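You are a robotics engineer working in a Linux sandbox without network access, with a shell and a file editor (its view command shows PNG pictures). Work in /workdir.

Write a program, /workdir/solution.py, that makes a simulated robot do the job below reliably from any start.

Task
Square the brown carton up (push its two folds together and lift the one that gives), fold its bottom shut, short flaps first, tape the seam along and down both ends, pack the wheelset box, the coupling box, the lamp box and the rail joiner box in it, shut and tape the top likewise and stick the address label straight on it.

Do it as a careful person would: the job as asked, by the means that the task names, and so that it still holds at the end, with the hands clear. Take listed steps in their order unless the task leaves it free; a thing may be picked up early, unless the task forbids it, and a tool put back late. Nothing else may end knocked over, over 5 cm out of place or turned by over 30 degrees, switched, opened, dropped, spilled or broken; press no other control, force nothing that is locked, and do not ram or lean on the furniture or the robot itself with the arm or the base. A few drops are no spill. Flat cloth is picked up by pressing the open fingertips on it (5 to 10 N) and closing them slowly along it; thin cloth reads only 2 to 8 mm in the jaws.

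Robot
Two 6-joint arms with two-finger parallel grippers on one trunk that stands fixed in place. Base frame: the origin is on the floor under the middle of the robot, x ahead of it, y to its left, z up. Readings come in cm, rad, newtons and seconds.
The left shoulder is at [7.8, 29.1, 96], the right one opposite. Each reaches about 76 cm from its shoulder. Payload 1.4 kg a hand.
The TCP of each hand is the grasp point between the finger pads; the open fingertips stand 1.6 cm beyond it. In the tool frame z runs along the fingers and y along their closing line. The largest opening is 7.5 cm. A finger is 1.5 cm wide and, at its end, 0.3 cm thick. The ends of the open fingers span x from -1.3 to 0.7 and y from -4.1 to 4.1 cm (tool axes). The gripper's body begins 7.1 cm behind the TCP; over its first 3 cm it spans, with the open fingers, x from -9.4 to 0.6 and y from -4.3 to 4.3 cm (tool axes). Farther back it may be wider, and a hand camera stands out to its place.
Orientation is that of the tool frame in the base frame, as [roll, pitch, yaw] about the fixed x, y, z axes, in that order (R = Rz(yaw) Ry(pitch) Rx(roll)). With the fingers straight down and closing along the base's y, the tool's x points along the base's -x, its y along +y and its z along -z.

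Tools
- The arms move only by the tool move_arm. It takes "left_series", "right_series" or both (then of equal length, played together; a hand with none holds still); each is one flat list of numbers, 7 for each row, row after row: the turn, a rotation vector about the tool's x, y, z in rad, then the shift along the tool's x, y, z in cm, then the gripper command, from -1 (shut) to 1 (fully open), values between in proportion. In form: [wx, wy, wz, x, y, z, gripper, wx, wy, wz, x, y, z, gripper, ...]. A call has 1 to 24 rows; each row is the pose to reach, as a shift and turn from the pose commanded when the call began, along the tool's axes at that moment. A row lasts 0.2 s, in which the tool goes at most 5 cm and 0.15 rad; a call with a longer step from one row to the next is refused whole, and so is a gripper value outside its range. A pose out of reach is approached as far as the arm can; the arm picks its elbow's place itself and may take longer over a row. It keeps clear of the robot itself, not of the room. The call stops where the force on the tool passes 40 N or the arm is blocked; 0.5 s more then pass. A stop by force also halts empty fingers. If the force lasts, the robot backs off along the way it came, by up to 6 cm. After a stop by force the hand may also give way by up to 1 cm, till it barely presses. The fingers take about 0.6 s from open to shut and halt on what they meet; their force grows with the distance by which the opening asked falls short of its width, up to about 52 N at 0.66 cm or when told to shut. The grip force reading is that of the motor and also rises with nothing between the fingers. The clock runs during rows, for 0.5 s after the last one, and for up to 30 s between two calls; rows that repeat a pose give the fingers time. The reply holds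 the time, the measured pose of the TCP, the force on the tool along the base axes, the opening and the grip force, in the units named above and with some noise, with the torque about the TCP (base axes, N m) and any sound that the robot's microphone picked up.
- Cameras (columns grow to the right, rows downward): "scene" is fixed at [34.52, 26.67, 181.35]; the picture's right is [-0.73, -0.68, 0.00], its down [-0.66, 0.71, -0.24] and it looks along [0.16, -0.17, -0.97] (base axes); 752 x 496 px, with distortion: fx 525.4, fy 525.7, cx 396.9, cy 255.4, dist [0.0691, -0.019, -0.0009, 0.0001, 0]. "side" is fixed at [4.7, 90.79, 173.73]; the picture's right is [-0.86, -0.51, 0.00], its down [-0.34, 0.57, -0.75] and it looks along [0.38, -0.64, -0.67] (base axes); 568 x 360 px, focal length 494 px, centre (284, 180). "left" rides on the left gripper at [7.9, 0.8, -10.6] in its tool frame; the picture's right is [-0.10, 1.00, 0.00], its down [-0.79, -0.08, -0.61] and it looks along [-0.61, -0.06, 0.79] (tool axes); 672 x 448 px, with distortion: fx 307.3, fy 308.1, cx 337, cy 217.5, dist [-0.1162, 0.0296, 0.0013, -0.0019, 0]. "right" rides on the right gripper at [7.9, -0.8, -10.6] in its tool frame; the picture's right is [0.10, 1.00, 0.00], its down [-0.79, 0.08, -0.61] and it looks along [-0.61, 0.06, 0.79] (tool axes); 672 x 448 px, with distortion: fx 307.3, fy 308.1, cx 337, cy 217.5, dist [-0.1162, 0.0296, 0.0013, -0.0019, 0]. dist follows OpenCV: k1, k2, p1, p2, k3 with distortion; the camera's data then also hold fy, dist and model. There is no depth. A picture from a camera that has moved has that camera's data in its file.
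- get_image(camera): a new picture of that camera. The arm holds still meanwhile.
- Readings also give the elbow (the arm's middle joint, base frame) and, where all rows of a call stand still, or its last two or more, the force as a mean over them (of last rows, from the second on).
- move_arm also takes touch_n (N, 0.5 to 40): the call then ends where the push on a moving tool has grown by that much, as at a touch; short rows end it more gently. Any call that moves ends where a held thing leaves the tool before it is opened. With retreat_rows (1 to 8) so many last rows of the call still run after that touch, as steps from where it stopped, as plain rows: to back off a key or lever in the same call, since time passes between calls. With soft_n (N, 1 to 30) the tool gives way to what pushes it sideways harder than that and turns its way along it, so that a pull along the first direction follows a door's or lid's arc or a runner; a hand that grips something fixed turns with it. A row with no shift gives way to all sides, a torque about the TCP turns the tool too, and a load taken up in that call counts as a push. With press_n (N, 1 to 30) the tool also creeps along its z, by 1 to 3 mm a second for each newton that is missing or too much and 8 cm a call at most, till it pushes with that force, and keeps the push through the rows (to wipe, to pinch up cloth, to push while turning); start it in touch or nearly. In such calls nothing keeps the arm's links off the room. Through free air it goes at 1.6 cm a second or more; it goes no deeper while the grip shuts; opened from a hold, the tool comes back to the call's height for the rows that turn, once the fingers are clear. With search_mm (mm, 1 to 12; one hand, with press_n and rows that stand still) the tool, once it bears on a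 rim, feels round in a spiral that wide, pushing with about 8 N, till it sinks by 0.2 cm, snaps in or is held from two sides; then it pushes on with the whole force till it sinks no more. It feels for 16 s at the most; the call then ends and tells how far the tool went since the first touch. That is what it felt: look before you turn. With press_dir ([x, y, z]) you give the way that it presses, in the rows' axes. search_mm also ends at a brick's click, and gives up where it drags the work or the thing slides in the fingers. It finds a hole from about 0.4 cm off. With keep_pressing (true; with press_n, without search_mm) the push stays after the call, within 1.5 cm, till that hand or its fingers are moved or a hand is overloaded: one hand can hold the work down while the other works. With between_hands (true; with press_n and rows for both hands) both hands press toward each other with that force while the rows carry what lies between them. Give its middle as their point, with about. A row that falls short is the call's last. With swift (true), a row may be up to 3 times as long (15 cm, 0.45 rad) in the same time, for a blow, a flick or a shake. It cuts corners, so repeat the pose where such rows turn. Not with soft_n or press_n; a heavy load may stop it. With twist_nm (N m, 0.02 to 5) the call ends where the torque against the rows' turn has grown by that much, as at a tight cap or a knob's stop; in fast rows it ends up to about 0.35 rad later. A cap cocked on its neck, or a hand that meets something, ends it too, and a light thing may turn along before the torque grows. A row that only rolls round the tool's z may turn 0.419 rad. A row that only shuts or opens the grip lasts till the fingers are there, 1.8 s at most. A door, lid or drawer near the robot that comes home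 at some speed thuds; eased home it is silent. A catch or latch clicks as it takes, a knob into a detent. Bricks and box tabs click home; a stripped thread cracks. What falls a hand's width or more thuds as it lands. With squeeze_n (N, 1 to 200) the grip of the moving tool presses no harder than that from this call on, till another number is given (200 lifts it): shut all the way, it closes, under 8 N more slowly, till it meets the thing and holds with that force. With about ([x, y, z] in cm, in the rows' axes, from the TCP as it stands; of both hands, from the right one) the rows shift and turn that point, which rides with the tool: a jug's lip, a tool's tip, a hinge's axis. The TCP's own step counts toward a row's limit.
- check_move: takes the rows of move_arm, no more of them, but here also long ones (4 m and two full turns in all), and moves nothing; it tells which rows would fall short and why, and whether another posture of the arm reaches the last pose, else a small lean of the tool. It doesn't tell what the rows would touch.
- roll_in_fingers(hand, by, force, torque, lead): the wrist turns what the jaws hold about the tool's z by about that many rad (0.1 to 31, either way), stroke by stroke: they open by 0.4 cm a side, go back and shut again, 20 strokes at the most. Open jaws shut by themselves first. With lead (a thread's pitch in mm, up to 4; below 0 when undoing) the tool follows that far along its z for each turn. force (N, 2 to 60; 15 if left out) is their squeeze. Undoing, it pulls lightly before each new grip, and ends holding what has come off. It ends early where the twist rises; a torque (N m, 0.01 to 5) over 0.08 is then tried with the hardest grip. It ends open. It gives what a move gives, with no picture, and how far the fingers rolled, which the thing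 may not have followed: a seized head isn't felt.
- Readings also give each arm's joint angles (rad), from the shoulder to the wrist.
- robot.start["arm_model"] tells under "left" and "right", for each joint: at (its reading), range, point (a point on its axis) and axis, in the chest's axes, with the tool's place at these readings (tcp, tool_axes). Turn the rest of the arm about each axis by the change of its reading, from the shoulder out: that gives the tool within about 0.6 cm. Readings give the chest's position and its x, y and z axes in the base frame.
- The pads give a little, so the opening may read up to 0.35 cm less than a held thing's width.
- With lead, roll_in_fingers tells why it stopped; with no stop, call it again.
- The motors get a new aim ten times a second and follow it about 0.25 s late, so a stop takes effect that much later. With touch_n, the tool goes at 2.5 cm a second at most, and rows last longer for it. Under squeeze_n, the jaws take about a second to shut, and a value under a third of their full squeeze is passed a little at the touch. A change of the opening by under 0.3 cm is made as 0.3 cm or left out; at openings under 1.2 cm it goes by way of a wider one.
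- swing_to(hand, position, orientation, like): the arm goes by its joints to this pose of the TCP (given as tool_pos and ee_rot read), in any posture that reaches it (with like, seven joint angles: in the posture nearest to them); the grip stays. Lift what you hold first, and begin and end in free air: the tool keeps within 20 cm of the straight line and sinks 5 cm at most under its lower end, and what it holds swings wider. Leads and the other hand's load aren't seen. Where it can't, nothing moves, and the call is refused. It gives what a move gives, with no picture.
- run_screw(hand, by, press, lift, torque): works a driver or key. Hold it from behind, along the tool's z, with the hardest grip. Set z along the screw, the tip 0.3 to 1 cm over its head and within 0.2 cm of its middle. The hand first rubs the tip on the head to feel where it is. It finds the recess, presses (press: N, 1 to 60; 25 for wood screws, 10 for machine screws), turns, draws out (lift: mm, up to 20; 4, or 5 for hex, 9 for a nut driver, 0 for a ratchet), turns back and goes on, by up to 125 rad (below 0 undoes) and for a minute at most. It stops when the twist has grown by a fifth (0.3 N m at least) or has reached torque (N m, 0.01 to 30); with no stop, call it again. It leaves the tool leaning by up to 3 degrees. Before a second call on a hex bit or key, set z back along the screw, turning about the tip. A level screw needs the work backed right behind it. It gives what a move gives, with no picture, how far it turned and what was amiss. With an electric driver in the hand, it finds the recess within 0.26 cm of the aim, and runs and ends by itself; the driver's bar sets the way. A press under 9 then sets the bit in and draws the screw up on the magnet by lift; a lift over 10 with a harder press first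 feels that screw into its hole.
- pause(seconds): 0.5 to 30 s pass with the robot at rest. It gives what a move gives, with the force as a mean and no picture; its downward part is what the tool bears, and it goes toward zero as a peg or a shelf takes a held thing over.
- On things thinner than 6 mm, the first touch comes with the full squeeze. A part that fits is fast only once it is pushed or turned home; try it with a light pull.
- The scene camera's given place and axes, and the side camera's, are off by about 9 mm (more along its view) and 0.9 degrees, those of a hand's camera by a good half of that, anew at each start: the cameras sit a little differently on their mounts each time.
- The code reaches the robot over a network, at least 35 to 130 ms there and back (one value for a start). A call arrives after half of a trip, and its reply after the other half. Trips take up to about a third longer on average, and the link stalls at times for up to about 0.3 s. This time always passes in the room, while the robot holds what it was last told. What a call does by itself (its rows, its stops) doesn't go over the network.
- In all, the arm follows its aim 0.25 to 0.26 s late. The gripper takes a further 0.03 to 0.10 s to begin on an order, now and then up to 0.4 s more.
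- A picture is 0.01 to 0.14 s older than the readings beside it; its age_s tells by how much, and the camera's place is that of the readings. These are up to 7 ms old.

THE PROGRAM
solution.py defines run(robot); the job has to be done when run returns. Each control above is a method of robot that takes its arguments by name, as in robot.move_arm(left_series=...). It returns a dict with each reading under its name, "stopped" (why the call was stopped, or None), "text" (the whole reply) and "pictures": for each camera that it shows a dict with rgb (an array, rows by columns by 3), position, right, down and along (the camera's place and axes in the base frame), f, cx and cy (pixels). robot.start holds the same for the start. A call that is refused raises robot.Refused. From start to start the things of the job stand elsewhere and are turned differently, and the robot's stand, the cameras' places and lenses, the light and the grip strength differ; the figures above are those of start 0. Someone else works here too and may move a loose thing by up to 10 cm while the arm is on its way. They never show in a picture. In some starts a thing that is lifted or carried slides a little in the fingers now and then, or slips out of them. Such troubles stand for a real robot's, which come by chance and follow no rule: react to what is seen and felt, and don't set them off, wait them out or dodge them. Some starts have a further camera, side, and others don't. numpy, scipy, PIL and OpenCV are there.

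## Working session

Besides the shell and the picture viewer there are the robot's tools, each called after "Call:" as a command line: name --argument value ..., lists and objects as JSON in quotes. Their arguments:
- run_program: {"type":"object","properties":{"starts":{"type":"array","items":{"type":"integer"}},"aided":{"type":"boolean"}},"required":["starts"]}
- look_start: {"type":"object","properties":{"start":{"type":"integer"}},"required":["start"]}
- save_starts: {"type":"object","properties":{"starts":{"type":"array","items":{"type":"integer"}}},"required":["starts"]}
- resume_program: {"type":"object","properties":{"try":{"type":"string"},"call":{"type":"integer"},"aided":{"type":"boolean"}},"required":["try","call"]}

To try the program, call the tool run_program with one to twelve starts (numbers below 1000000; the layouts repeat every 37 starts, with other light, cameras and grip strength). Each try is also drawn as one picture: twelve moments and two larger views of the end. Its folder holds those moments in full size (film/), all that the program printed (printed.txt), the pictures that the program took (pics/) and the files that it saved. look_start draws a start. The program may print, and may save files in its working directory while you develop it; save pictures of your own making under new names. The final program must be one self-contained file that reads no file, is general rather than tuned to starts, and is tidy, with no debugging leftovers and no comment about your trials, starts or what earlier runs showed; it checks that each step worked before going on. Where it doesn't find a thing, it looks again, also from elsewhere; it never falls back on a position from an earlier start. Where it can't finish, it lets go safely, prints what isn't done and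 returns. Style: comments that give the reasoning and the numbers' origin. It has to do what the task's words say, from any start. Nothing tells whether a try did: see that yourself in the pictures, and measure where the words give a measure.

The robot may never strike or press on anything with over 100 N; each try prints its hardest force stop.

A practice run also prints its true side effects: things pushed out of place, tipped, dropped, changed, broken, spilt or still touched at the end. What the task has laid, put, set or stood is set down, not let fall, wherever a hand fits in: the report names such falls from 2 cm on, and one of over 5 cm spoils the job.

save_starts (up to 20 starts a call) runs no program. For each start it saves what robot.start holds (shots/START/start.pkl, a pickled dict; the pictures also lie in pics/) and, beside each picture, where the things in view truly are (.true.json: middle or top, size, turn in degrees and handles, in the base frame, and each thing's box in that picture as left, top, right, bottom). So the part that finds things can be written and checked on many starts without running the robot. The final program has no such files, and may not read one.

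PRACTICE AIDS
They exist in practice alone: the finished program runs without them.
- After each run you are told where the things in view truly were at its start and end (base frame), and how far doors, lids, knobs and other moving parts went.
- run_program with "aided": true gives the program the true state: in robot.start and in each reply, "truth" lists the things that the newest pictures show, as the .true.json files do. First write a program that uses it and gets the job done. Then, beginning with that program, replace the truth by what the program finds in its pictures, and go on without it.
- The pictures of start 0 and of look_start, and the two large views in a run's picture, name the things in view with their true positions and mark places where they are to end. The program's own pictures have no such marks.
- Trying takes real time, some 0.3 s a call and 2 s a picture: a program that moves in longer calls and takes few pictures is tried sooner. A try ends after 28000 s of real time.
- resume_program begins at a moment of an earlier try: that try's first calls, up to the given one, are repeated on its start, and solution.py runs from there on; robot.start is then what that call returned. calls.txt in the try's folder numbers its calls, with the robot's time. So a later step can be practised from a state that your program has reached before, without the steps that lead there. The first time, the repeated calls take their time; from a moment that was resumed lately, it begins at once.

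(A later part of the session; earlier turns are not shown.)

```bash
cd /workdir; sed -n 1,520p src/f_job.py
```

```text
# ---------------------------------------------------------------------------------------
# The job
# ---------------------------------------------------------------------------------------

# For the things that lie about: shape, least score of a true match, middle and size.
THINGS = {
    "board": (board_shape(), 0.4, (0, 0, -BOARD[2] / 2), BOARD),
    "label": (label_shape(True), 0.7, (1.4, 0, -3.75), (14.2, 12, 7.5)),
    "gun": (gun_shape(), 0.45, (9.3, 1.75, 2.9), (30.7, 12.5, 5.8)),
    "flat carton": (flat_shape(), 0.66, (0, -HALF_X, 0.6), (2 * OPEN, 2 * (HALF_X + HALF_Y), 1.2)),
    **{name: (None, 0.42) for name in BOXES},
}
CARTON_SCORE = 0.22
GUN_EVIDENCE = 12
TRIES = 5


def sliding_grasp(tilt, gun, up=0):
    return Goal(gun.at(0, 0, 1 + up), aim(gun.yaw, tilt))


def working_grasp(gun, up=0):
    """4 cm ahead of the handle's middle, with the tool's x toward the gun's nose: only so
    can the wrist roll it through the whole stroke."""
    return Goal(gun.at(4, 0, 0.5 + up), aim(gun.yaw, 0, 180))


WORKING_GRIP = Pose(*working_grasp(Place(NOTHING, 0))[:2])
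STRETCHES = "right end", "seam", "left end"

# The carton is worked on with its right end turned toward the right arm, which can then
# reach round to the far flap while the left hand brings the gun from the near side.
WORK_YAW = -22
PACKING_LEAN = 17   # lifts the hand's camera over the short flap

# From these two poses the left hand's camera sees the bench beside and behind the carton.
SCANNING = Goal(vec(29, 43, 106), aim(24, 29), gap=WIDE), Goal(vec(33, 55, 107), aim(-2, 34, -50), gap=WIDE)

# For calibrating, left hand and right. The fingertips are shown to the scene camera flat
# side up, over the middle of the work: x, y and azimuth. The hands' cameras look down on
# the things with their wrists rolled all ways: x, y, z, azimuth, tilt and roll.
SHOWING = (((52, 22, -35), (48, -10, 45)), ((52, 18, -50), (50, 2, 80)), ((42, 20, -30), (42, 4, 60)))
LOOKING = (((44, 24, 96, -17, 13, 100), (43, -9, 97, 42, 28, -100)),
           ((42, 18, 95, 5, 18, 0), (36, -15, 96, 30, 14, 0)),
           ((47, 22, 93, 12, 14, -100), (43, -14, 95, 13, 38, 100)),
           ((51, 25, 95, 18, 14, -140), (45, -4, 94, -23, 30, 140)))


class Job:
    def __init__(self, robot):
        self.robot = robot
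        self.rig = Rig(robot)
        self.left, self.right = self.rig.hands
        self.places = {}
        self.carton = None
        self.gun_home = None   # where the gun lay at first
        self.gun_park = None   # where it lies ready
        self.gun_grip = None   # the hand's pose in its axes
        self.errors = None     # of the cameras and arms, once they are calibrated
        self.sizes = {name: size for name, (_, size) in BOXES.items()}   # as they lie
        self.attitudes = []    # how else the carton may be lying if a turn goes wrong
        self.way_out = []      # takes the left hand out of the carton
        self.lost = set()      # things whose places are in doubt

    def steps(self):
        """What is to be done, in order."""
        close = (("fold the short flaps of the {}", self.fold_short_flaps),
                 ("fold the long flaps of the {}", self.fold_long_flaps),
                 ("tape the {}", self.tape))
        return [("find the things", self.survey),
                ("lay the tape gun ready", self.park_gun),
                ("square the carton up", self.square),
                ("stand the carton bottom up", self.stand_up),
                *[(name.format("bottom"), step) for name, step in close],
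                ("turn the carton over", self.turn_over),
                *[("pack the " + name, partial(self.pack, name)) for name in BOXES],
                *[(name.format("top"), step) for name, step in close],
                ("put the tape gun back", self.return_gun),
                ("stick the label on", self.stick_label)]

    def attempt(self, step):
        """Every step starts from what it finds, so after a snag it can simply be run again."""
        for tries in range(TRIES):
            try:
                if tries:
                    self.clear_hands()
                    self.take_stock()
                return step()
            except (Snag, self.robot.Refused) as snag:
                if tries == TRIES - 1:
                    raise Snag(str(snag)) from snag
                print(f"Once more, since {snag}.")

    def clear_hands(self):
        """Lets go of the carton, backs away from it and puts down what is carried."""
        rig, eased = self.rig, {}
        for hand in rig.hands:
            if hand.holds in THINGS and hand.holds != "label" and hand.width < 1:
                self.note(hand.holds, self.places[hand.holds])
                self.lost.add(hand.holds)
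                hand.let_go()
            on_card = not hand.holds and hand.gap == 0 and hand.width > 0.12
            eased[hand] = [Goal(hand.p, hand.R, gap=hand.width + 1.5 if on_card else hand.gap)] * 3
        rig.send(eased)
        way_out, self.way_out = self.way_out, []
        above = [goal for goal in way_out if goal.p[2] > self.left.p[2]]
        if above:
            rig.go(self.left, *above)
        for hand in rig.hands:
            # The best of some short ways: back along the fingers, up, or out to either side.
            ways = [NOTHING] + [4 * way + 2 * Z for way in (-hand.R[:, 2], Z, Y, -Y, -X)]
            rig.shift(hand, max(ways, key=lambda way: rig.ease(hand, [Goal(hand.p + way, hand.R)])), step=1)
            hand.recover_command()
        if self.left.holds == "gun":
            self.lay_gun_down()

    def take_stock(self):
        self.rest()
        if self.carton:
            self.see_carton("shear", "near", "far", "left", "right")
        if "gun" in self.lost:
            self.fetch_gun()

    def give_up(self):
        for wind_down in (self.clear_hands, self.put_boxes_down, self.rest):
            try:
                wind_down()
            except (Snag, self.robot.Refused) as snag:
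                print(f"While letting go: {snag}.")

    # -- Looking ------------------------------------------------------------------------

    def look(self, camera="scene"):
        picture = self.robot.get_image(camera=camera)["pictures"][camera]
        view = View(picture, self.left.covers() + self.right.covers(), 1 if camera == "scene" else 2)
        if self.errors is None:
            return view
        if camera == "scene":
            return view.moved(self.errors[camera])
        hand = self.left if camera == "left" else self.right
        return hand.arm.carry(view, hand.joints, self.errors[camera, "camera"])

    def rest(self, *hands):
        """Takes the hands out of the view: out to the sides, or with a load to its refuge."""
        goals = {hand: hand.refuge if hand.holds else Goal(vec(29, 55 * hand.side, 100), aim(47 * hand.side, 30))
                 for hand in hands or self.rig.hands}
        goals = {hand: goal for hand, goal in goals.items() if length(goal.p - hand.p) > 3}
        if goals:
            self.rig.travel(goals)

    def note(self, name, place):
        self.places[name] = place
        bulk = ((0, 0, self.sizes[name][2] / 2), self.sizes[name]) if name in BOXES else THINGS[name][2:]
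        self.rig.obstacles[name] = [block(place, *bulk)]

    def shape(self, name):
        return box_shape(name, self.sizes[name]) if name in BOXES else THINGS[name][0]

    def note_carton(self, carton):
        self.carton = carton.grounded()
        self.rig.obstacles["carton"] = [self.carton.block()]

    def spot(self, view, name, guesses, reach, swing):
        """Notes the thing's place if the view shows it near one of the guesses."""
        if name in BOXES and name in self.places:
            # Glare can wash a box's colour out, and then another box would fit as well.
            view.covers += [block(self.places[other], (0, 0, size[2] / 2), vec(*size) + 0.8)
                            for other, size in self.sizes.items() if other != name]
        place, score = max((view.find(self.shape(name), guess, reach, swing) for guess in guesses),
                           key=lambda fit: fit[1])
        if name in BOXES and swing == 90:
            # A box that may have fallen can lie on any face, and on the board or beside it.
            place = place._replace(p=vec(*place.p[:2], self.ground(place.p)))
            long, wide, high = BOXES[name][1]
            fits = [(*view.find(box_shape(name, size), place, 2, 90), size, bonus) for size, bonus in (
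                ((long, wide, high), 0.05), ((long, high, wide), 0), ((wide, high, long), 0))]
            place, score, self.sizes[name], _ = max(fits, key=lambda fit: fit[1] + fit[3])
        if score > THINGS[name][1]:
            self.note(name, place)
        return score > THINGS[name][1]

    def ground(self, point):
        """The height of what lies under a point: the carton's floor, the board or the bench."""
        for place, half, height in ((self.carton and self.carton.place, (HALF_X, HALF_Y), 2 * CARD),
                                    (self.places["board"], (BOARD[0] / 2, BOARD[1] / 2), BOARD[2])):
            if place and (np.abs(place.local(point)[:2]) < half).all():
                return BENCH + height
        return BENCH

    def search(self, name):
        """Finds a thing that is no longer where it was: from above, else from the hands."""
        last = self.places[name]
        reach, swing = (22, 90) if name in BOXES else (12, 45)
        self.rest()
        if self.spot(self.look(), name, [last], reach, swing):
            return
        hand = self.left if last.p[1] > 5 else self.right
        toward = last.p - hand.arm.turret
        for azimuth in bearing(toward) + vec(0, 25, -25):
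            goal = self.rig.choose(hand, [Goal(last.p + rz(azimuth) @ vec(-back, 0, 22), aim(azimuth, 16 + back))
                                          for back in (9, 15, 21)], lambda goal: [goal])
            self.rig.travel({hand: goal})
            if self.spot(self.look(hand.name), name, [last], 12, swing):
                return
        raise Snag(f"the {name} is not to be found")

    def reach_for(self, name, goals_of, camera):
        """Travels to goals beside a thing, and makes sure that it hasn't been moved since."""
        for _ in range(3):
            before = self.places[name]
            self.rig.travel(goals_of(before))
            if self.look(camera).confirms(self.shape(name), before, 0.8 * THINGS[name][1], 1.2):
                return before
            self.search(name)
            if length(self.places[name].p - before.p) < 1:
                self.rig.travel(goals_of(self.places[name]))
                return self.places[name]
        raise Snag(f"the {name} keeps being elsewhere")

    def see_carton(self, *unknown):
        """Measures the carton's place and the named angles, and tells how it lies."""
        for _ in range(2):
            self.rest()
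            view = self.look()
            carton, score = max((guess.fit(view, unknown) for guess in (self.carton, *self.attitudes)),
                                key=lambda fit: view.evidence(fit[0].shape(), fit[0].place))
            if score > CARTON_SCORE * (2 if carton.shape().spots else 1):
                self.attitudes = []
                return self.note_carton(carton)
            unknown = "shear", "near", "far", "left", "right"
        raise Snag("the carton is not to be seen as it should be")

    def approach(self, goals_of):
        """Travels to goals beside the carton, and makes sure that it hasn't been moved."""
        for _ in range(3):
            before = self.carton.place
            self.rig.travel(goals_of(before))
            if self.look().confirms(self.carton.shape(), before, CARTON_SCORE, 0.8):
                return before
            self.see_carton()
            if not self.carton.place.differs(before, 0.8, 3):
                self.rig.travel(goals_of(self.carton.place))
                return self.carton.place
        raise Snag("the carton keeps being elsewhere")

    def survey(self):
        # Till the things are found, all that is lower than the feeder counts as taken.
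        # Behind the work stands the instruction card.
        self.rig.obstacles = {"bench": [Block(vec(100, 0, BENCH - 20), LEVEL, vec(73, 200, 20))],
                              "trunk": [Block(vec(0, 0, 66), LEVEL, vec(15.8, 45, 20)),
                                        *[Block(vec(4, y, 90), LEVEL, vec(8, 4, 12)) for y in (-30, 30)]],
                              "card": [Block(vec(80, 25, 95), LEVEL, vec(15, 27, 15))],
                              "unseen": [Block(vec(65, 0, BENCH), LEVEL, vec(35, 70, 9))]}
        self.rest()
        view = self.look()
        found = self.spot(view, "board", [Place(vec(57, -18, BENCH + BOARD[2]), 0)], (12, 16), 35)
        if found:
            board = self.places["board"]
            ends = [Place(board.at(11 * end, 0, LABEL_Z - board.p[2]), board.yaw + 90 - 90 * end)
                    for end in (1, -1)]
            found = (self.spot(view, "label", ends, 6, 15)
                     and all(self.spot(view, name, [board], (20, 10), 30) for name in BOXES))
        if not (found and self.spot(view, "flat carton", [Place(vec(48, 20, BENCH), 0)], (10, 18), 35)):
            raise Snag("not everything is in view")
        guess = Place(vec(42, 42, BENCH), 0)
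        self.spot(view, "gun", [guess], (10, 18), 35)
        if self.errors is None:
            self.calibrate(view)
        if "gun" not in self.places:
            self.places["gun"] = guess
            self.search("gun")
        del self.rig.obstacles["unseen"]
        board = self.places["board"]
        corners = np.array([board.at(x * BOARD[0] / 2, y * BOARD[1] / 2, 0) for x in (-1, 1) for y in (-1, 1)])
        # There is bench at least as near as the board and the gun's butt, which lie on it.
        self.front = min(corners[:, 0].min(), self.places["gun"].at(-6.5, 0, 0)[0])
        self.board_edge = corners[:, 1].max()

    def calibrate(self, scene):
        hands = self.rig.hands
        things = {name: (self.shape(name), place) for name, place in self.places.items()}
        calibration = Calibration(hands, things, scene)
        for poses in SHOWING:
            self.rig.travel({hand: Goal(vec(x, y, 93), aim(azimuth, 68, 90 * hand.side), gap=0)
                             for hand, (x, y, azimuth) in zip(hands, poses)})
            view = self.look()
            view.covers = []
            for hand in hands:
                calibration.add_fingertips(view, hand)
        calibration.solve()
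        for poses in LOOKING:
            self.rig.travel({hand: Goal(vec(*pose[:3]), aim(*pose[3:]), gap=WIDE) for hand, pose in zip(hands, poses)})
            for hand in hands:
                calibration.add_hand_picture(self.look(hand.name), hand)
        calibration.solve()
        self.errors = calibration.errors
        for hand in hands:
            hand.correct(self.errors[hand.name])
        for name in things:
            self.note(name, calibration.place(name, self.errors))
        self.rest()

    # -- The tape gun ---------------------------------------------------------------------

    def grasp_gun(self, grasp):
        """Shuts the left hand on the handle; grasp gives its goal for a place of the gun."""
        rig, hand = self.rig, self.left
        if "gun" in self.lost:
            self.fetch_gun()
        self.lost.add("gun")
        gun = self.reach_for("gun", lambda gun: {hand: grasp(gun, 6)._replace(gap=WIDE)}, "left")
        rig.go(hand, grasp(gun))
        rig.grip(hand, 0, squeeze_n=200)
        if not 1.5 < hand.width < 3:   # the handle is 2.2 cm thick
            self.let_gun_go()
            raise Snag("the fingers missed the gun's handle")
        return gun

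    def let_gun_go(self):
        self.rig.grip(self.left, WIDE)
        self.rig.shift(self.left, -6 * self.left.goal.R[:, 2], step=2.5)

    def note_gun(self, place):
        self.note("gun", place)
        self.lost.discard("gun")

    def slide_gun(self, target):
        """Slides the gun over the bench. It turns about its handle with its nose far from
        the robot, so it goes outward before it turns to the left, and turns back first."""
        def way(gun):
            return gun, Place(target.p, gun.yaw) if target.yaw > gun.yaw else Place(gun.p, target.yaw), target

        tilt = self.rig.choose(self.left, (0, 8, 16, 24), lambda tilt: [
            sliding_grasp(tilt, place, up) for place in way(self.places["gun"]) for up in (0, 6)],
            without=("gun", "flat carton"))
        gun = self.grasp_gun(partial(sliding_grasp, tilt))
        self.rig.go(self.left, *[sliding_grasp(tilt, place) for place in way(gun)[1:]], step=2)
        self.let_gun_go()
        self.note_gun(target)

    def park_gun(self):
        """Lays the gun out of the carton's way, nose to the left, where the wrist can
        take it from both sides."""
        first = max(50, self.places["flat carton"].p[1] + 22, self.flat_spot().p[1] + 22)
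        spots = [Place(vec(self.front + x, first + y, BENCH), yaw)
                 for y in (0, -2, -4) for x in (9, 7.5, 6) for yaw in (98, 103, 108)]

        def grasps(gun):
            return [grasp(gun, up) for grasp in (partial(sliding_grasp, 0), working_grasp) for up in (0, 6)]

        self.gun_home = self.gun_home or self.places["gun"]
        self.gun_park = self.rig.choose(self.left, spots, grasps, without=("gun", "flat carton"))
        self.slide_gun(self.gun_park)

    def return_gun(self):
        self.slide_gun(self.gun_home)

    def hold_gun(self, grip):
        held, self.gun_grip = grip.inverse(), grip
        self.left.take("gun", np.column_stack([held.at(GUN_BALLS[:, :3]), GUN_BALLS[:, 3]]), self.left.refuge,
                       (held.at(GUN_MIDDLE), -GUN_WEIGHT * Z))
        self.rig.obstacles.pop("gun", None)

    def take_gun(self):
        hand = self.left
        self.grasp_gun(working_grasp)
        self.hold_gun(WORKING_GRIP)
        self.rig.shift(hand, NOTHING, 6 * Z)
        self.first_offset = self.gun_offset()[0]
        self.check_grip()
        hand.refuge = hand.goal

    def gun_offset(self):
        return gun_offset(self.look("left"), Pose(self.left.tip, self.left.R).then(WORKING_GRIP.inverse()))

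    def check_grip(self):
        """Makes the roller the hand's working point, wherever the handle has slid to. Across
        the handle the camera is only good for changes, and the gun may have pitched."""
        offset, score = self.gun_offset()
        along, across = offset[0], offset[2] - self.first_offset[2]
        if score > 0.28:
            self.hold_gun(WORKING_GRIP._replace(p=WORKING_GRIP.p - (along, 0, across)))
        if score < 0.28 or abs(along) > 2 or abs(across) > 0.6:
            raise Snag("the gun has slid in the fingers")
        self.left.work_with(self.gun_grip.inverse().at(ROLLER))

    def gun_rests(self):
        """Poses in which the gun may be let go, the park first, and how much speaks against
        each. Rolled by up to 55 degrees it drops onto its plate, its middle by 2.5 cm. One
        that is upside down has to be stood on edge first."""
        park = self.gun_park
        poses = [(park.p, park.R, -20)]
        for roll, pitch, x, y, yaw in product((0, 25, 45, 55, -25, -45, 85, 100, -85), (0, 15, 35), (11, 16, 21),
                                              (-4, 3, 10), range(-180, 180, 20)):
            R = rz(park.yaw + yaw) @ ry(pitch) @ rx(roll)
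            poses.append((vec(self.front + x, park.p[1] + y, 0) - R @ GUN_MIDDLE, R,
                          100 * (abs(roll) > 60) + abs(yaw) / 15))
        p, R, faults = map(np.array, zip(*poses))
        rests = on_bench(Pose(p, R))
        corners = rests.at(GUN_CORNERS)
        free = ((corners[..., 0].min(1) > self.front + 2)
                & (distances(corners, self.rig.blocks(("bench", "gun"))).min((1, 2)) > 5))
        free[0] = True
        # Pointing down, the fingers reach 44 cm.
        faults += np.maximum(length((rests.at(HANDLE) - self.left.arm.turret)[:, :2]) - 44, 0)
        return rests.pick(free), (faults + 8 * (rests.at(GUN_MIDDLE)[:, 2] - BENCH))[free]

    def rests_in_reach(self, grip, rests, faults):
        """Adds to the faults how tight each rest is for the arm in this grip."""
        tool = rests.then(grip)
        ease = np.min([self.left.eases(Goal(tool.p + way, tool.R, gap=WIDE), self.rig.blocks(["gun"]))
                       for way in (NOTHING, 4 * Z - 4 * tool.R[..., 2])], 0)
        return faults + np.interp(ease, (0, 0.1, 0.3, 1), (1000, 20, 4, 0))

    def lay_gun_down(self):
        rig, hand = self.rig, self.left
        hand.work_with(NOTHING)
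        rests, faults = self.gun_rests()
        best = self.rests_in_reach(self.gun_grip, rests, faults).argmin()
        p, R = rests.pick(best).then(self.gun_grip)
        rig.travel({hand: Goal(p + 5 * Z, R)})
        rig.go(hand, Goal(p + 0.5 * Z, R), step=0.8)
        hand.let_go()
        rig.obstacles["gun"] = gun_blocks(rests.pick(best))
        rig.go(hand, Goal(p, R))
        self.let_gun_go()
        if best == 0:
            self.note_gun(self.gun_park)

    def fetch_gun(self):
        """Brings a gun that has fallen or been moved back to its park. Each round gets it
        nearer, or nearer to lying right side up."""
        for _ in range(8):
            views = []
            for goal in SCANNING:
                self.rig.travel({self.left: goal})
                views += [self.look("left"), self.look()]
            views = views[:1] + views[2:]
            for view in views:
                view.covers += self.rig.obstacles.get("carton", [])
            gun, evidence = find_gun(views)
            if evidence < GUN_EVIDENCE:
                raise Snag("the gun is not to be found")
            place = Place(vec(*gun.p[:2], BENCH), bearing(gun.R[:, 0]))
            if gun.R[2, 2] > cos(15) and not place.differs(self.gun_park, 2, 8):
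                return self.note_gun(place)
            self.rig.obstacles["gun"] = gun_blocks(gun)
            if not self.carry_gun(gun, views):
                self.drag_gun(gun)
        raise Snag("the gun can't be got back to its place")

    def carry_gun(self, gun, views):
        """Moves the gun by the grip that allows the best rest for it, if there is one. The
        fingers may come 20 degrees askew, since they turn it their way as they shut."""
        rig, hand = self.rig, self.left
        grips, (rests, faults) = gun_grips(), self.gun_rests()
        skews = [NOTHING] + [np.radians(angle) * axis for angle in (20, -20) for axis in (gun.R[:, 0], Z)]
        tools, options = gun.then(grips), []
        for skew in skews:
            R = turn(skew) @ tools.R
            ease = np.min([hand.eases(Goal(tools.p - back * R[..., 2], R, gap=WIDE), rig.blocks(["card"]))
                           for back in (0, 2, 4, 7)], 0)
            ease *= hand.joints_for(Goal(tools.p + 4 * Z, R))[1] > 0
            # The farther a grip is from the centre of mass, the sooner the gun droops in it.
            options += [(30 * length(skew) + 25 * (1 - ease[k]) + length(grips.p[k] - GUN_MIDDLE), k, skew)
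                        for k in np.flatnonzero(ease > 0.15)]
        best_rest = {k: self.rests_in_reach(grips.pick(k), rests, faults).min() for k in {k for _, k, _ in options}}
        options = [(fault + best_rest[k], k, skew) for fault, k, skew in options if best_rest[k] < 500]
        if not options:
            return False
        _, k, skew = min(options, key=lambda option: option[0])
        rig.travel({hand: Goal(tools.p[k] - 7 * turn(skew) @ tools.R[k, :, 2], turn(skew) @ tools.R[k], gap=WIDE)})
        gun, _ = fit_gun(views + [self.look("left")], gun.pick((None,)), (0.5, 0.5, 0.5, 0.1, 0.05, 0.05))
        p, R = gun.then(grips.pick(k))
        rig.go(hand, Goal(p - 4 * turn(skew) @ R[:, 2], turn(skew) @ R), Goal(p, turn(skew) @ R), step=1)
        rig.grip(hand, 0, squeeze_n=200)
        if hand.width < 1.5:
            self.let_gun_go()
            return True
        self.hold_gun(grips.pick(k))
        rig.shift(hand, NOTHING, 4 * Z, step=1)
        self.lay_gun_down()
        return True

    def drag_gun(self, gun):
        """Draws a gun that can't be gripped past the carton and nearer, with the fingertips
        bearing on top of its roll. They shut on the knob there, if it is uppermost."""
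        rig, hand = self.rig, self.left
        top = gun.at(HUB) + Z * (2.7 * abs(gun.R[2, 2]) + ROLL_RADIUS * length(gun.R[2, :2]))
        clear = self.gun_park.p[1] - 15 - gun.at(GUN_CORNERS)[:, 1].min()
        end = vec(self.front + 9, top[1] + clear, top[2])
        way = top, top + (-4, max(clear, 0), 0), end

        def on_top(style, point, force=0, gap=None):
            azimuth, tilt = style
            R = aim(bearing(point - hand.arm.turret) + azimuth, tilt)
            return Goal(point - 0.7 * R[:, 0], R, -force * Z, gap)

        style = rig.choose(hand, product((0, -15, -30), (30, 40, 50, 58)), lambda style: [
            on_top(style, point, gap=5.5) for point in (top + 4 * Z, *way)], without=("gun", "card"))
        rig.travel({hand: on_top(style, top + 4 * Z, gap=5.5)})
        lower = rig.feel({hand: on_top(style, top, 10)}) * Z
        rig.grip(hand, 0, squeeze_n=200)
        rig.go(hand, *[on_top(style, point - lower, 10) for point in way[1:]], step=1)
        rig.grip(hand, 5.5)
        rig.shift(hand, NOTHING, 5 * Z)
        rig.obstacles["gun"] = gun_blocks(gun._replace(p=gun.p + end - top))

    # -- Squaring -------------------------------------------------------------------------

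    def lying_spot(self):
        """Where the hands get at the short flaps of the lying carton with their cameras
        between trunk and bench: far out, but short of the card, 35 cm behind the front."""
        return Place(vec(min(51.5, self.front + 20.5), np.clip(self.board_edge + 29, 20, 27), BENCH), -6)

    def flat_spot(self):
        """The right fingertip needs 4 cm between its fold and the board. If that puts the
        carton far to the left, it has to lie nearer for the right arm to reach."""
```

```bash
cd /workdir; sed -n 520,900p src/f_job.py
```

```text
        carton far to the left, it has to lie nearer for the right arm to reach."""
        x, y, _ = self.lying_spot().p
        more = max(self.board_edge + 29 - y, 0)
        return Place(vec(min(x, 51.5 - more), y + more, BENCH), min(more, 5) - 6)

    def drag_flat(self, target):
        """Slides the flat carton with a fingertip on each of its upper walls."""
        def tip(style, place, height, force=0):
            x, y, azimuth, tilt = style
            R = aim(azimuth, tilt)
            return Goal(place.at(x, y, height) - 0.6 * R[:, 0], R, -force * Z, 0)

        styles = {hand: self.rig.choose(
            hand, [(x, y, azimuth, tilt) for tilt in (15, 30, 45) for x in (0, -4)],
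            lambda style: [tip(style, place, height) for place in (self.places["flat carton"], target)
                           for height in (1, 5)], without=("flat carton",))
            for hand, y, azimuth in ((self.left, 5, -10), (self.right, -19, 40))}

        def tips(place, height, force=0):
            return {hand: tip(style, place, height, force) for hand, style in styles.items()}

        flat = self.reach_for("flat carton", partial(tips, height=5), "scene")
        stations = tips(flat, 1.3), tips(flat, 0.9, 6), tips(target, 0.9, 6), tips(target, 1.3), tips(target, 5)
        self.rig.move({hand: [goals[hand] for goals in stations] for hand in styles}, step=1)
        self.note("flat carton", target)
        self.search("flat carton")

    def square(self):
        if self.carton is None:
            self.open_flat()
        self.lean_over()
        self.see_carton("shear")
        if abs(self.carton.shear) > 12:
            raise Snag("the carton doesn't stay square")

    def open_flat(self):
        """The right fingertip has to bear on its fold at the height of the crease, about a
        centimetre above where it bears on the bench; only then do the two layers part.
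        Lower, the carton is lifted shut; higher, the fingertip slips over it."""
        height = 0.95
        for _ in range(8):
            if self.places["flat carton"].differs(self.flat_spot(), 2, 4):
                self.drag_flat(self.flat_spot())
            change = self.raise_wall(height)
            if not change:
                return
            height += change
            self.search("flat carton")
        raise Snag("the flat carton doesn't open")

    def raise_wall(self, height):
        """Pushes the folds together and lifts the right one till its wall is upright; the
        left fingertip stands on the bench as a stop. If the carton stays flat, it gives how
        much higher the next try should be."""
        rig, left, right = self.rig, self.left, self.right
        stop_pose = rz(15) @ ry(-12) @ aim(-90, 24, 90)
        low_pose = rz(-12) @ ry(-14) @ rx(30) @ aim(0, 0)
        wall = 2 * HALF_X

        def beside(flat, up=2.2):
            return {left: Goal(flat.at(0.3, HALF_Y + 1.5, up), flat.R @ stop_pose, gap=0),
                    right: Goal(flat.at(0.3, -HALF_Y - wall - 1.5, up), flat.R @ low_pose, gap=0)}

        def squeeze(*stations):
            """Lifts and pushes; gives how far apart the folds then are."""
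            rig.move({left: [Goal(stop, left.goal.R, -0.6 * force * along - 6 * Z) for _, force in stations],
                      right: [Goal(start + up * Z, flat.R @ low_pose, force * along) for up, force in stations]},
                     step=0.5)
            return length(right.tip - left.tip)

        def arc(angle, high_pose):
            # The creases push back with 8 N at first and 4 N at last. Only a harder push,
            # aimed toward the other fold, keeps the lower wall on the bench.
            push = rx(-0.7 * angle) @ Y * np.interp(angle, (35, 70), (12, 7))
            return Goal(start - 0.5 * Z + (along * (1 - cos(angle)) + Z * sin(angle)) * wall,
                        flat.R @ blend(low_pose, high_pose, (angle - 20) / 60), flat.R @ push)

        def let_go(change):
            rig.move({hand: [Goal(hand.tip - hand.goal.R[:, 2], hand.goal.R), goal]
                      for hand, goal in beside(flat, 4).items()})
            return change

        flat = self.reach_for("flat carton", beside, "scene")
        along = flat.R @ Y
        rig.move({hand: [goal._replace(push=-4 * Z)] for hand, goal in beside(flat, 0.2).items()}, step=0.5)
        rig.go(left, Goal(left.tip, left.goal.R, -6 * Z))
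        rig.settle(right, Goal(right.tip + height * Z, right.goal.R), within=0.07)
        rig.shift(right, 3.6 * along, step=0.5)
        stop, start = left.tip, right.tip
        flat_length = squeeze((1, 4), (2.5, 4))
        # The creases give at 10 to 16 N.
        if flat_length < 2 * HALF_Y + wall - 1.5 or squeeze((2.5, 10), (2.5, 19)) < flat_length - 2.5:
            return let_go(-0.2)
        squeeze((2.5, 12))
        high_pose = rig.choose(right, [rz(5) @ ry(-a) @ rx(b) @ aim(0, 0) for a, b in ((32, 32), (38, 37), (44, 42))],
                               lambda pose: [arc(a, pose) for a in (50, 90)], without=("flat carton",))
        rig.go(right, arc(20, high_pose), arc(35, high_pose), step=1)
        # With the wall raised by 35 degrees, the folds are 1.6 cm closer than when flat;
        # the harder push adds 0.5 cm to that in the readings.
        closer = flat_length - length(right.tip - left.tip)
        if not 1.1 < closer < 3.5:
            rig.go(right, arc(15, high_pose), Goal(start, flat.R @ low_pose, along * 2), step=1)
            return let_go(0.16 if closer < 2 else -0.12)
        # The stop has to make way for the left wall. Friction on the bench takes over.
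        bear = flat.R @ vec(0, 2, -11)
        rig.go(right, *[arc(a, high_pose) for a in range(45, 80, 10)], arc(82, high_pose)._replace(push=bear), step=1.2)
        rig.go(left, Goal(stop + 0.5 * Z + along, left.goal.R), Goal(stop + 3 * Z + 4 * along, left.goal.R))
        rig.go(right, arc(90, high_pose)._replace(push=bear), step=1.2)
        del rig.obstacles["flat carton"]
        self.note_carton(Carton(Place(start + along * (wall + HALF_Y + 0.3) - flat.R @ X * 0.3, flat.yaw), True, False))
        return 0

    def lean_over(self):
        """The creases spring back by about 50 degrees. So the carton is leant 45 degrees
        past square by a fingertip on its upper wall, and kept so while they creep."""
        rig, left, right = self.rig, self.left, self.right
        place, begin = self.carton.place, int(90 + self.carton.shear)
        pose = place.R @ ry(-25) @ aim(-90, 20, 90)
        # The creases of the lower wall lie one card up, and the fingertip two more above that.
        pivot = vec(*place.at(0, -2 - HALF_X * sin(self.carton.shear), 0)[:2], BENCH + 2 * CARD)

        def on_top(angle, radius):
            return Goal(pivot + place.R @ vec(0, -cos(angle), sin(angle)) * radius, pose, gap=0)

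        top = on_top(begin, 2 * HALF_X)
        rig.travel({left: top._replace(p=top.p + 3 * Z)})
        pivot += (0.3 - rig.feel({left: top._replace(p=top.p + 0.3 * Z, push=-5 * Z)})) * Z
        if length(right.tip - place.p) < 20:
            rig.shift(right, 1.5 * Z - place.R @ Y * 3)
        rig.go(left, *[on_top(a, 13.9) for a in range(begin, 125, 10)], on_top(130, 14.1), on_top(136, 14.1), step=1.2)
        rig.pause(10)
        rig.go(left, *[on_top(a, 14.3) for a in (130, 120, 110, 100, 88)], on_top(88, 18), step=1.2)
        self.note_carton(self.carton._replace(shear=0))

    # -- Turning --------------------------------------------------------------------------

    def tumble(self, grip, radius, after):
        """A quarter turn, near side up. The carton is pinched between two fingertips on its
        end walls, at grip (x and z), off its centre of mass toward the side that is to come
        up. Lifted by radius, it swings round under its own weight; it is set down as after.
        """
        after = after.grounded()
        end = Place(after.place.at(grip[1], 0, -grip[0]), after.place.yaw)
        # Swinging, the far side reaches out by the radius, which must stay short of the card.
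        # The hands sag by 0.4 cm, and the carton creeps down in the pinch by up to 1 cm.
        high = Place(vec(min(end.p[0] - 2, 61 - radius), end.p[1], BENCH + radius + 2.2), end.yaw)

        def path(place):
            start = Place(place.at(grip[0], 0, grip[1]), place.yaw)
            return [start, Place(start.p + (high.p - start.p) * (0.4, 0.15, 0.5), start.yaw), high,
                    Place(end.p + end.R @ vec(-1.5, 0, 1.2), end.yaw), Place(end.p + 0.1 * Z, end.yaw)]

        # 4 N hold the carton's 1 N with room to spare, and still let it swing.
        self.attitudes = [after, self.carton._replace(place=after.place).grounded()]
        self.carry(path, 4)
        self.note_carton(after)
        self.see_carton()
        if self.carton.lying != after.lying:
            raise Snag("the carton has swung back")

    def bring(self, spot, distance=3, angle=8):
        """Slides the carton to a spot, unless it is about there."""
        target = self.carton._replace(place=spot).grounded()
        if self.carton.place.differs(target.place, distance, angle):
            self.carry(lambda place: [place, target.place], 6)
            self.note_carton(target)
            self.see_carton(*() if target.foot_shut else ["shear"])

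    def carry(self, path, force):
        """Pinches the end walls and takes the line between the fingertips along a path,
        which is a function of the carton's place."""
        rig = self.rig

        def touch(hand, style, axis, half, force=0):
            azimuth, tilt = style
            R = aim(axis.yaw / 2 - hand.side * azimuth, tilt, 90 * hand.side)
            # The corner on the camera's side is the one that touches.
            return Goal(axis.at(0, hand.side * half, 0) - 0.7 * R[:, 0], R, axis.R @ Y * -hand.side * force, 0)

        styles = {hand: rig.choose(hand, [(first - less, tilt) for tilt in (70, 62, 54) for less in (0, 8, 16)],
                                   lambda style: [touch(hand, style, axis, half) for axis in path(self.carton.place)
                                                  for half in (END, END + 3)], without=("carton",))
                  for hand, first in ((self.left, 65), (self.right, 72))}

        def pinch(axis, half, force=0):
            return {hand: touch(hand, style, axis, half, force) for hand, style in styles.items()}

        def follow(stations):
            rig.move({hand: [goals[hand] for goals in stations] for hand in styles}, step=1)

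        axes = path(self.approach(lambda place: pinch(path(place)[0], END + 3)))
        half = END - rig.feel(pinch(axes[0], END, force), before=0.9, beyond=1.3, stride=0.3)
        follow([pinch(axis, half, force) for axis in axes[1:3]])
        if axes[3:]:
            rig.pause(2)   # for the swing to die down
            follow([pinch(axis, half, force) for axis in axes[3:]])
        follow([pinch(axes[-1], half + away) for away in (1, 3.5)])

    def work_spot(self, least_y=14, from_board=16.5):
        return Place(vec(np.clip(self.front + 10, 45, 48), max(least_y, self.board_edge + from_board), 0), WORK_YAW)

    def standing_spot(self):
        """Where the carton is stood up; the right wrist can't follow it round to the working yaw."""
        return Place(self.work_spot(from_board=13.5).p - X, -6)

    def packing_spot(self):
        """Farther left, to leave room for handing the boxes over."""
        return self.work_spot(25, 28)._replace(yaw=-16)

    def stand_up(self):
        """The open tube would shear in a pinch, so each hand grips a short flap. The wrists
        pitch through only half the turn; then they take a new grip, one after the other."""
        if not self.carton.lying:
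            return
        rig = self.rig

        def on_flap(hand, start, spot, grip, turned, up=0.7, out=0, gap=None):
            """A grip is how far across the flap it is, and the tilt it would have at no turn."""
            across, tilt = grip
            middle = start.p + (spot.p - start.p) * min(turned / 45, 1)
            middle[2] = BENCH + OPEN * sin(turned) + (MID_X + CARD / 2) * cos(turned) + up
            R = rz(start.yaw + (spot.yaw - start.yaw) * turned / 90) @ ry(turned)
            return Goal(middle + R @ vec(2.6 - OPEN - out, hand.side * MID_Y, across), R @ aim(0, tilt), gap=gap)

        def easiest(spot, grips, stations):
            """The best grip for each hand, and the ease of the one that is worse off."""
            def goals(hand, grip):
                return [on_flap(hand, self.carton.place, spot, grip, *station) for station in stations]

            best = {hand: rig.choose(hand, grips, partial(goals, hand), without=("carton",)) for hand in rig.hands}
            return best, min(rig.ease(hand, goals(hand, grip), without=("carton",)) for hand, grip in best.items())

        # Low on the flap at first, for the fingers' slanted backs to clear the upper flap.
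        def first_grips(spot):
            return easiest(spot, [(-4.8, tilt) for tilt in (72, 68, 65, 62)], ((0, 0, 3.5), (0, 0), (45,)))

        def second_grips(spot):
            return easiest(spot, [(across, tilt) for across in (1, -2) for tilt in range(108, 145, 5)],
                           ((45,), (90,), (90, 0.2, 3)))

        spot = self.standing_spot()
        spots = [Place(spot.p + X * x, spot.yaw + yaw) for x in (1, -1) for yaw in (-6, 0, 6)]
        spot = max(spots, key=lambda spot: min(second_grips(spot)[1], 0.7))
        if first_grips(spot)[1] < 0.15:
            self.bring(self.lying_spot(), 0)
        if self.carton.shear < -6:
            self.square()
        first, second = first_grips(spot)[0], second_grips(spot)[0]
        start = self.approach(lambda place: {
            hand: on_flap(hand, place, spot, grip, 0, 8, 4.5, 4.5) for hand, grip in first.items()})

        def together(grips, *stations, **options):
            rig.move({hand: [on_flap(hand, start, spot, grip, *station) for station in stations]
                      for hand, grip in grips.items()}, **options)

        together(first, (0, 0, 3.5), (0, 0))
        for hand in rig.hands:
            self.grip_card(hand)
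        self.attitudes = [self.carton._replace(place=spot, lying=lying).grounded() for lying in (True, False)]
        together(first, *[(turned,) for turned in (0, 15, 30, 45)], step=1.2)
        for hand, grip in second.items():
            rig.grip(hand, 2)
            together({hand: grip}, (45,))
            self.grip_card(hand)
        together(second, (60,), (75,), (90,), (90, 0.2), step=1.2)
        self.note_carton(self.carton._replace(place=spot, lying=False))
        together(second, (90, 0.2, 0, 3), (90, 0.2, 0, 3))
        rig.move({hand: [Goal(hand.goal.p - 6 * hand.goal.R[:, 2], hand.goal.R)] for hand in rig.hands})
        self.see_carton("shear")
        if self.carton.lying:
            raise Snag("the carton has fallen back")

    def grip_card(self, hand):
        self.rig.grip(hand, 0, squeeze_n=200)
        if hand.width < 0.12:
            raise Snag("the fingers missed the flap")

    def turn_over(self):
        """Two more quarter turns. The open flaps draw the centre of mass 1.1 cm their way."""
        spot = self.packing_spot()
        spot.p[1] = min(spot.p[1], 26)   # farther left, the hand would come down on the gun
        if not self.carton.foot_shut:
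            self.tumble((-4, -1.1), np.hypot(OPEN - 1.1, MID_X + 4), Carton(spot, True, True))
        if self.carton.lying:
            self.tumble((-3.4, 0), np.hypot(SHUT + 3.4, MID_X), Carton(spot, False, True))

    # -- Folding --------------------------------------------------------------------------

    def fold_short_flaps(self):
        """A push on one flap would slide the light carton, so each is first creased while
        the other hand backs the opposite wall. They spring back by two fifths of their
        deepest fold, so both are then pushed as far into the carton as they go."""
        for hand in self.rig.hands:
            if getattr(self.carton, hand.name) < 30:
                self.push_short_flaps([hand], 84)
        self.push_short_flaps(self.rig.hands, 134)
        if min(self.carton.left, self.carton.right) < 62:
            raise Snag("a short flap stands up again")

    def push_short_flaps(self, pushers, deepest):
        if self.carton.foot_shut:
            self.bring(self.work_spot())
        else:
            self.bring(self.standing_spot(), 4, 16)   # sliding may shear the open tube
        rig = self.rig
        begin = {hand: getattr(self.carton, hand.name) for hand in pushers}
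        fingers = hand_points(0)
        fingers = fingers[fingers[:, 2] > -8] + 0.3 * X

        def on_flap(hand, style, place, angle, force=5.5, off=0):
            if hand in pushers:
                # A crease yields at about 30 N cm, 27 degrees from where it rests.
                angle, radius = max(angle, begin[hand]), np.interp(angle, (40, 60), (5, 5.6))
                force = min(force, 0.2 * (angle - begin[hand]))
            else:
                angle, radius, force = 0, -1.5, min(force, 0.2 * angle) * cos(angle)
            azimuth, roll, x = style
            R = aim(-hand.side * azimuth, np.interp(angle, (60, 134), (60, 34)), hand.side * roll)
            inward = -hand.side * Y
            outward, normal = inward * sin(angle) + Z * cos(angle), Z * sin(angle) - inward * cos(angle)
            points = fingers @ R.T
            stands_off = -(points @ normal)[points @ outward + radius < FLAP].min()
            tip = (vec(x, hand.side * MID_Y, SHORT_HINGE) + outward * radius
                   + normal * (stands_off + CARD / 2 + off) + 0.3 * R[:, 0])
            return Goal(place.at(*tip), place.R @ R, place.R @ -normal * force, 0)

        # Only these slants keep the hand between the long flaps and off the end wall.
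        styles = {hand: rig.choose(hand, [(54, 50, 0), (50, 45, 0.3), (46, 48, 0.2)],
                                   lambda style: [on_flap(hand, style, self.carton.place, a, off=off)
                                                  for a, off in ((0, 3), (70, 3), (90, 0), (deepest, 0))],
                                   without=("carton",))
                  for hand in rig.hands}
        place = self.approach(lambda place: {hand: on_flap(hand, styles[hand], place, 0, off=3) for hand in rig.hands})

        def fold(stations, step):
            rig.move({hand: [on_flap(hand, styles[hand], place, *station) for station in stations]
                      for hand in rig.hands}, step=step)

        self.note_carton(self.carton._replace(**{hand.name: 0.58 * deepest for hand in pushers}))
        fold([(a,) for a in (0, *range(14, deepest + 1, 10))], 0.7)
        rig.pause(2)
        fold([(share * deepest, force) for share, force in ((0.9, 4), (0.78, 2), (0.67, 1), (0.56, 0))]
             + [(0.52 * deepest, 0, 2), (35, 0, 4)], 1.5)
        self.see_carton("shear", "left", "right")

    def fold_long_flaps(self):
        """Creases the long flaps, the far one first, so that they lean well in."""
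        if min(self.carton.left, self.carton.right) < 62:
            self.fold_short_flaps()
        self.bring(self.work_spot())
        for name, side in (("far", 1), ("near", -1)):
            if getattr(self.carton, name) < 28:
                self.roll_flap(name, side)
                self.see_carton("near", "far")
            if getattr(self.carton, name) < 28:
                raise Snag(f"the {name} flap stands up again")

    def roll_flap(self, name, side):
        """Takes a long flap by its right corner and rolls it in about its crease. A push
        would slide the light carton; a twist doesn't. The short flaps' edges would jam the
        first long flap, so the left hand keeps them down till that flap lies over them."""
        rig, left, right = self.rig, self.left, self.right
        begin = getattr(self.carton, name)

        def corner(place, tilt, angle, out=0, force=0, gap=None):
            R = ry(-side * angle)
            tip = vec(side * MID_X, 0, LONG_HINGE) + R @ vec(0, -8 - out, 5.2)
            return Goal(place.at(*tip), place.R @ R @ aim(90, tilt), -force * Z, gap)

        def bar(place, style, back=0):
            # Leaning, the fingers' slanted backs lie level across the gap, on both short flaps.
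            # High up, the wrist has to tilt forward.
            lean, azimuth, x = style
            R = place.R @ ry(-lean - 2.5 * max(back - 6, 0)) @ aim(azimuth - 90, 41, 180)
            return Goal(place.at(x, -5.4, SHORT_HINGE - 0.4) + back * (0.8 * Z + 0.3 * place.R @ Y), R, gap=0)

        def roll(*angles):
            """The crease's 35 N cm would tip the carton, if the hand didn't bear down."""
            rig.go(right, *[corner(place, tilt, max(a, begin), force=5) for a in angles], step=0.7)

        def ease_in(angle):
```

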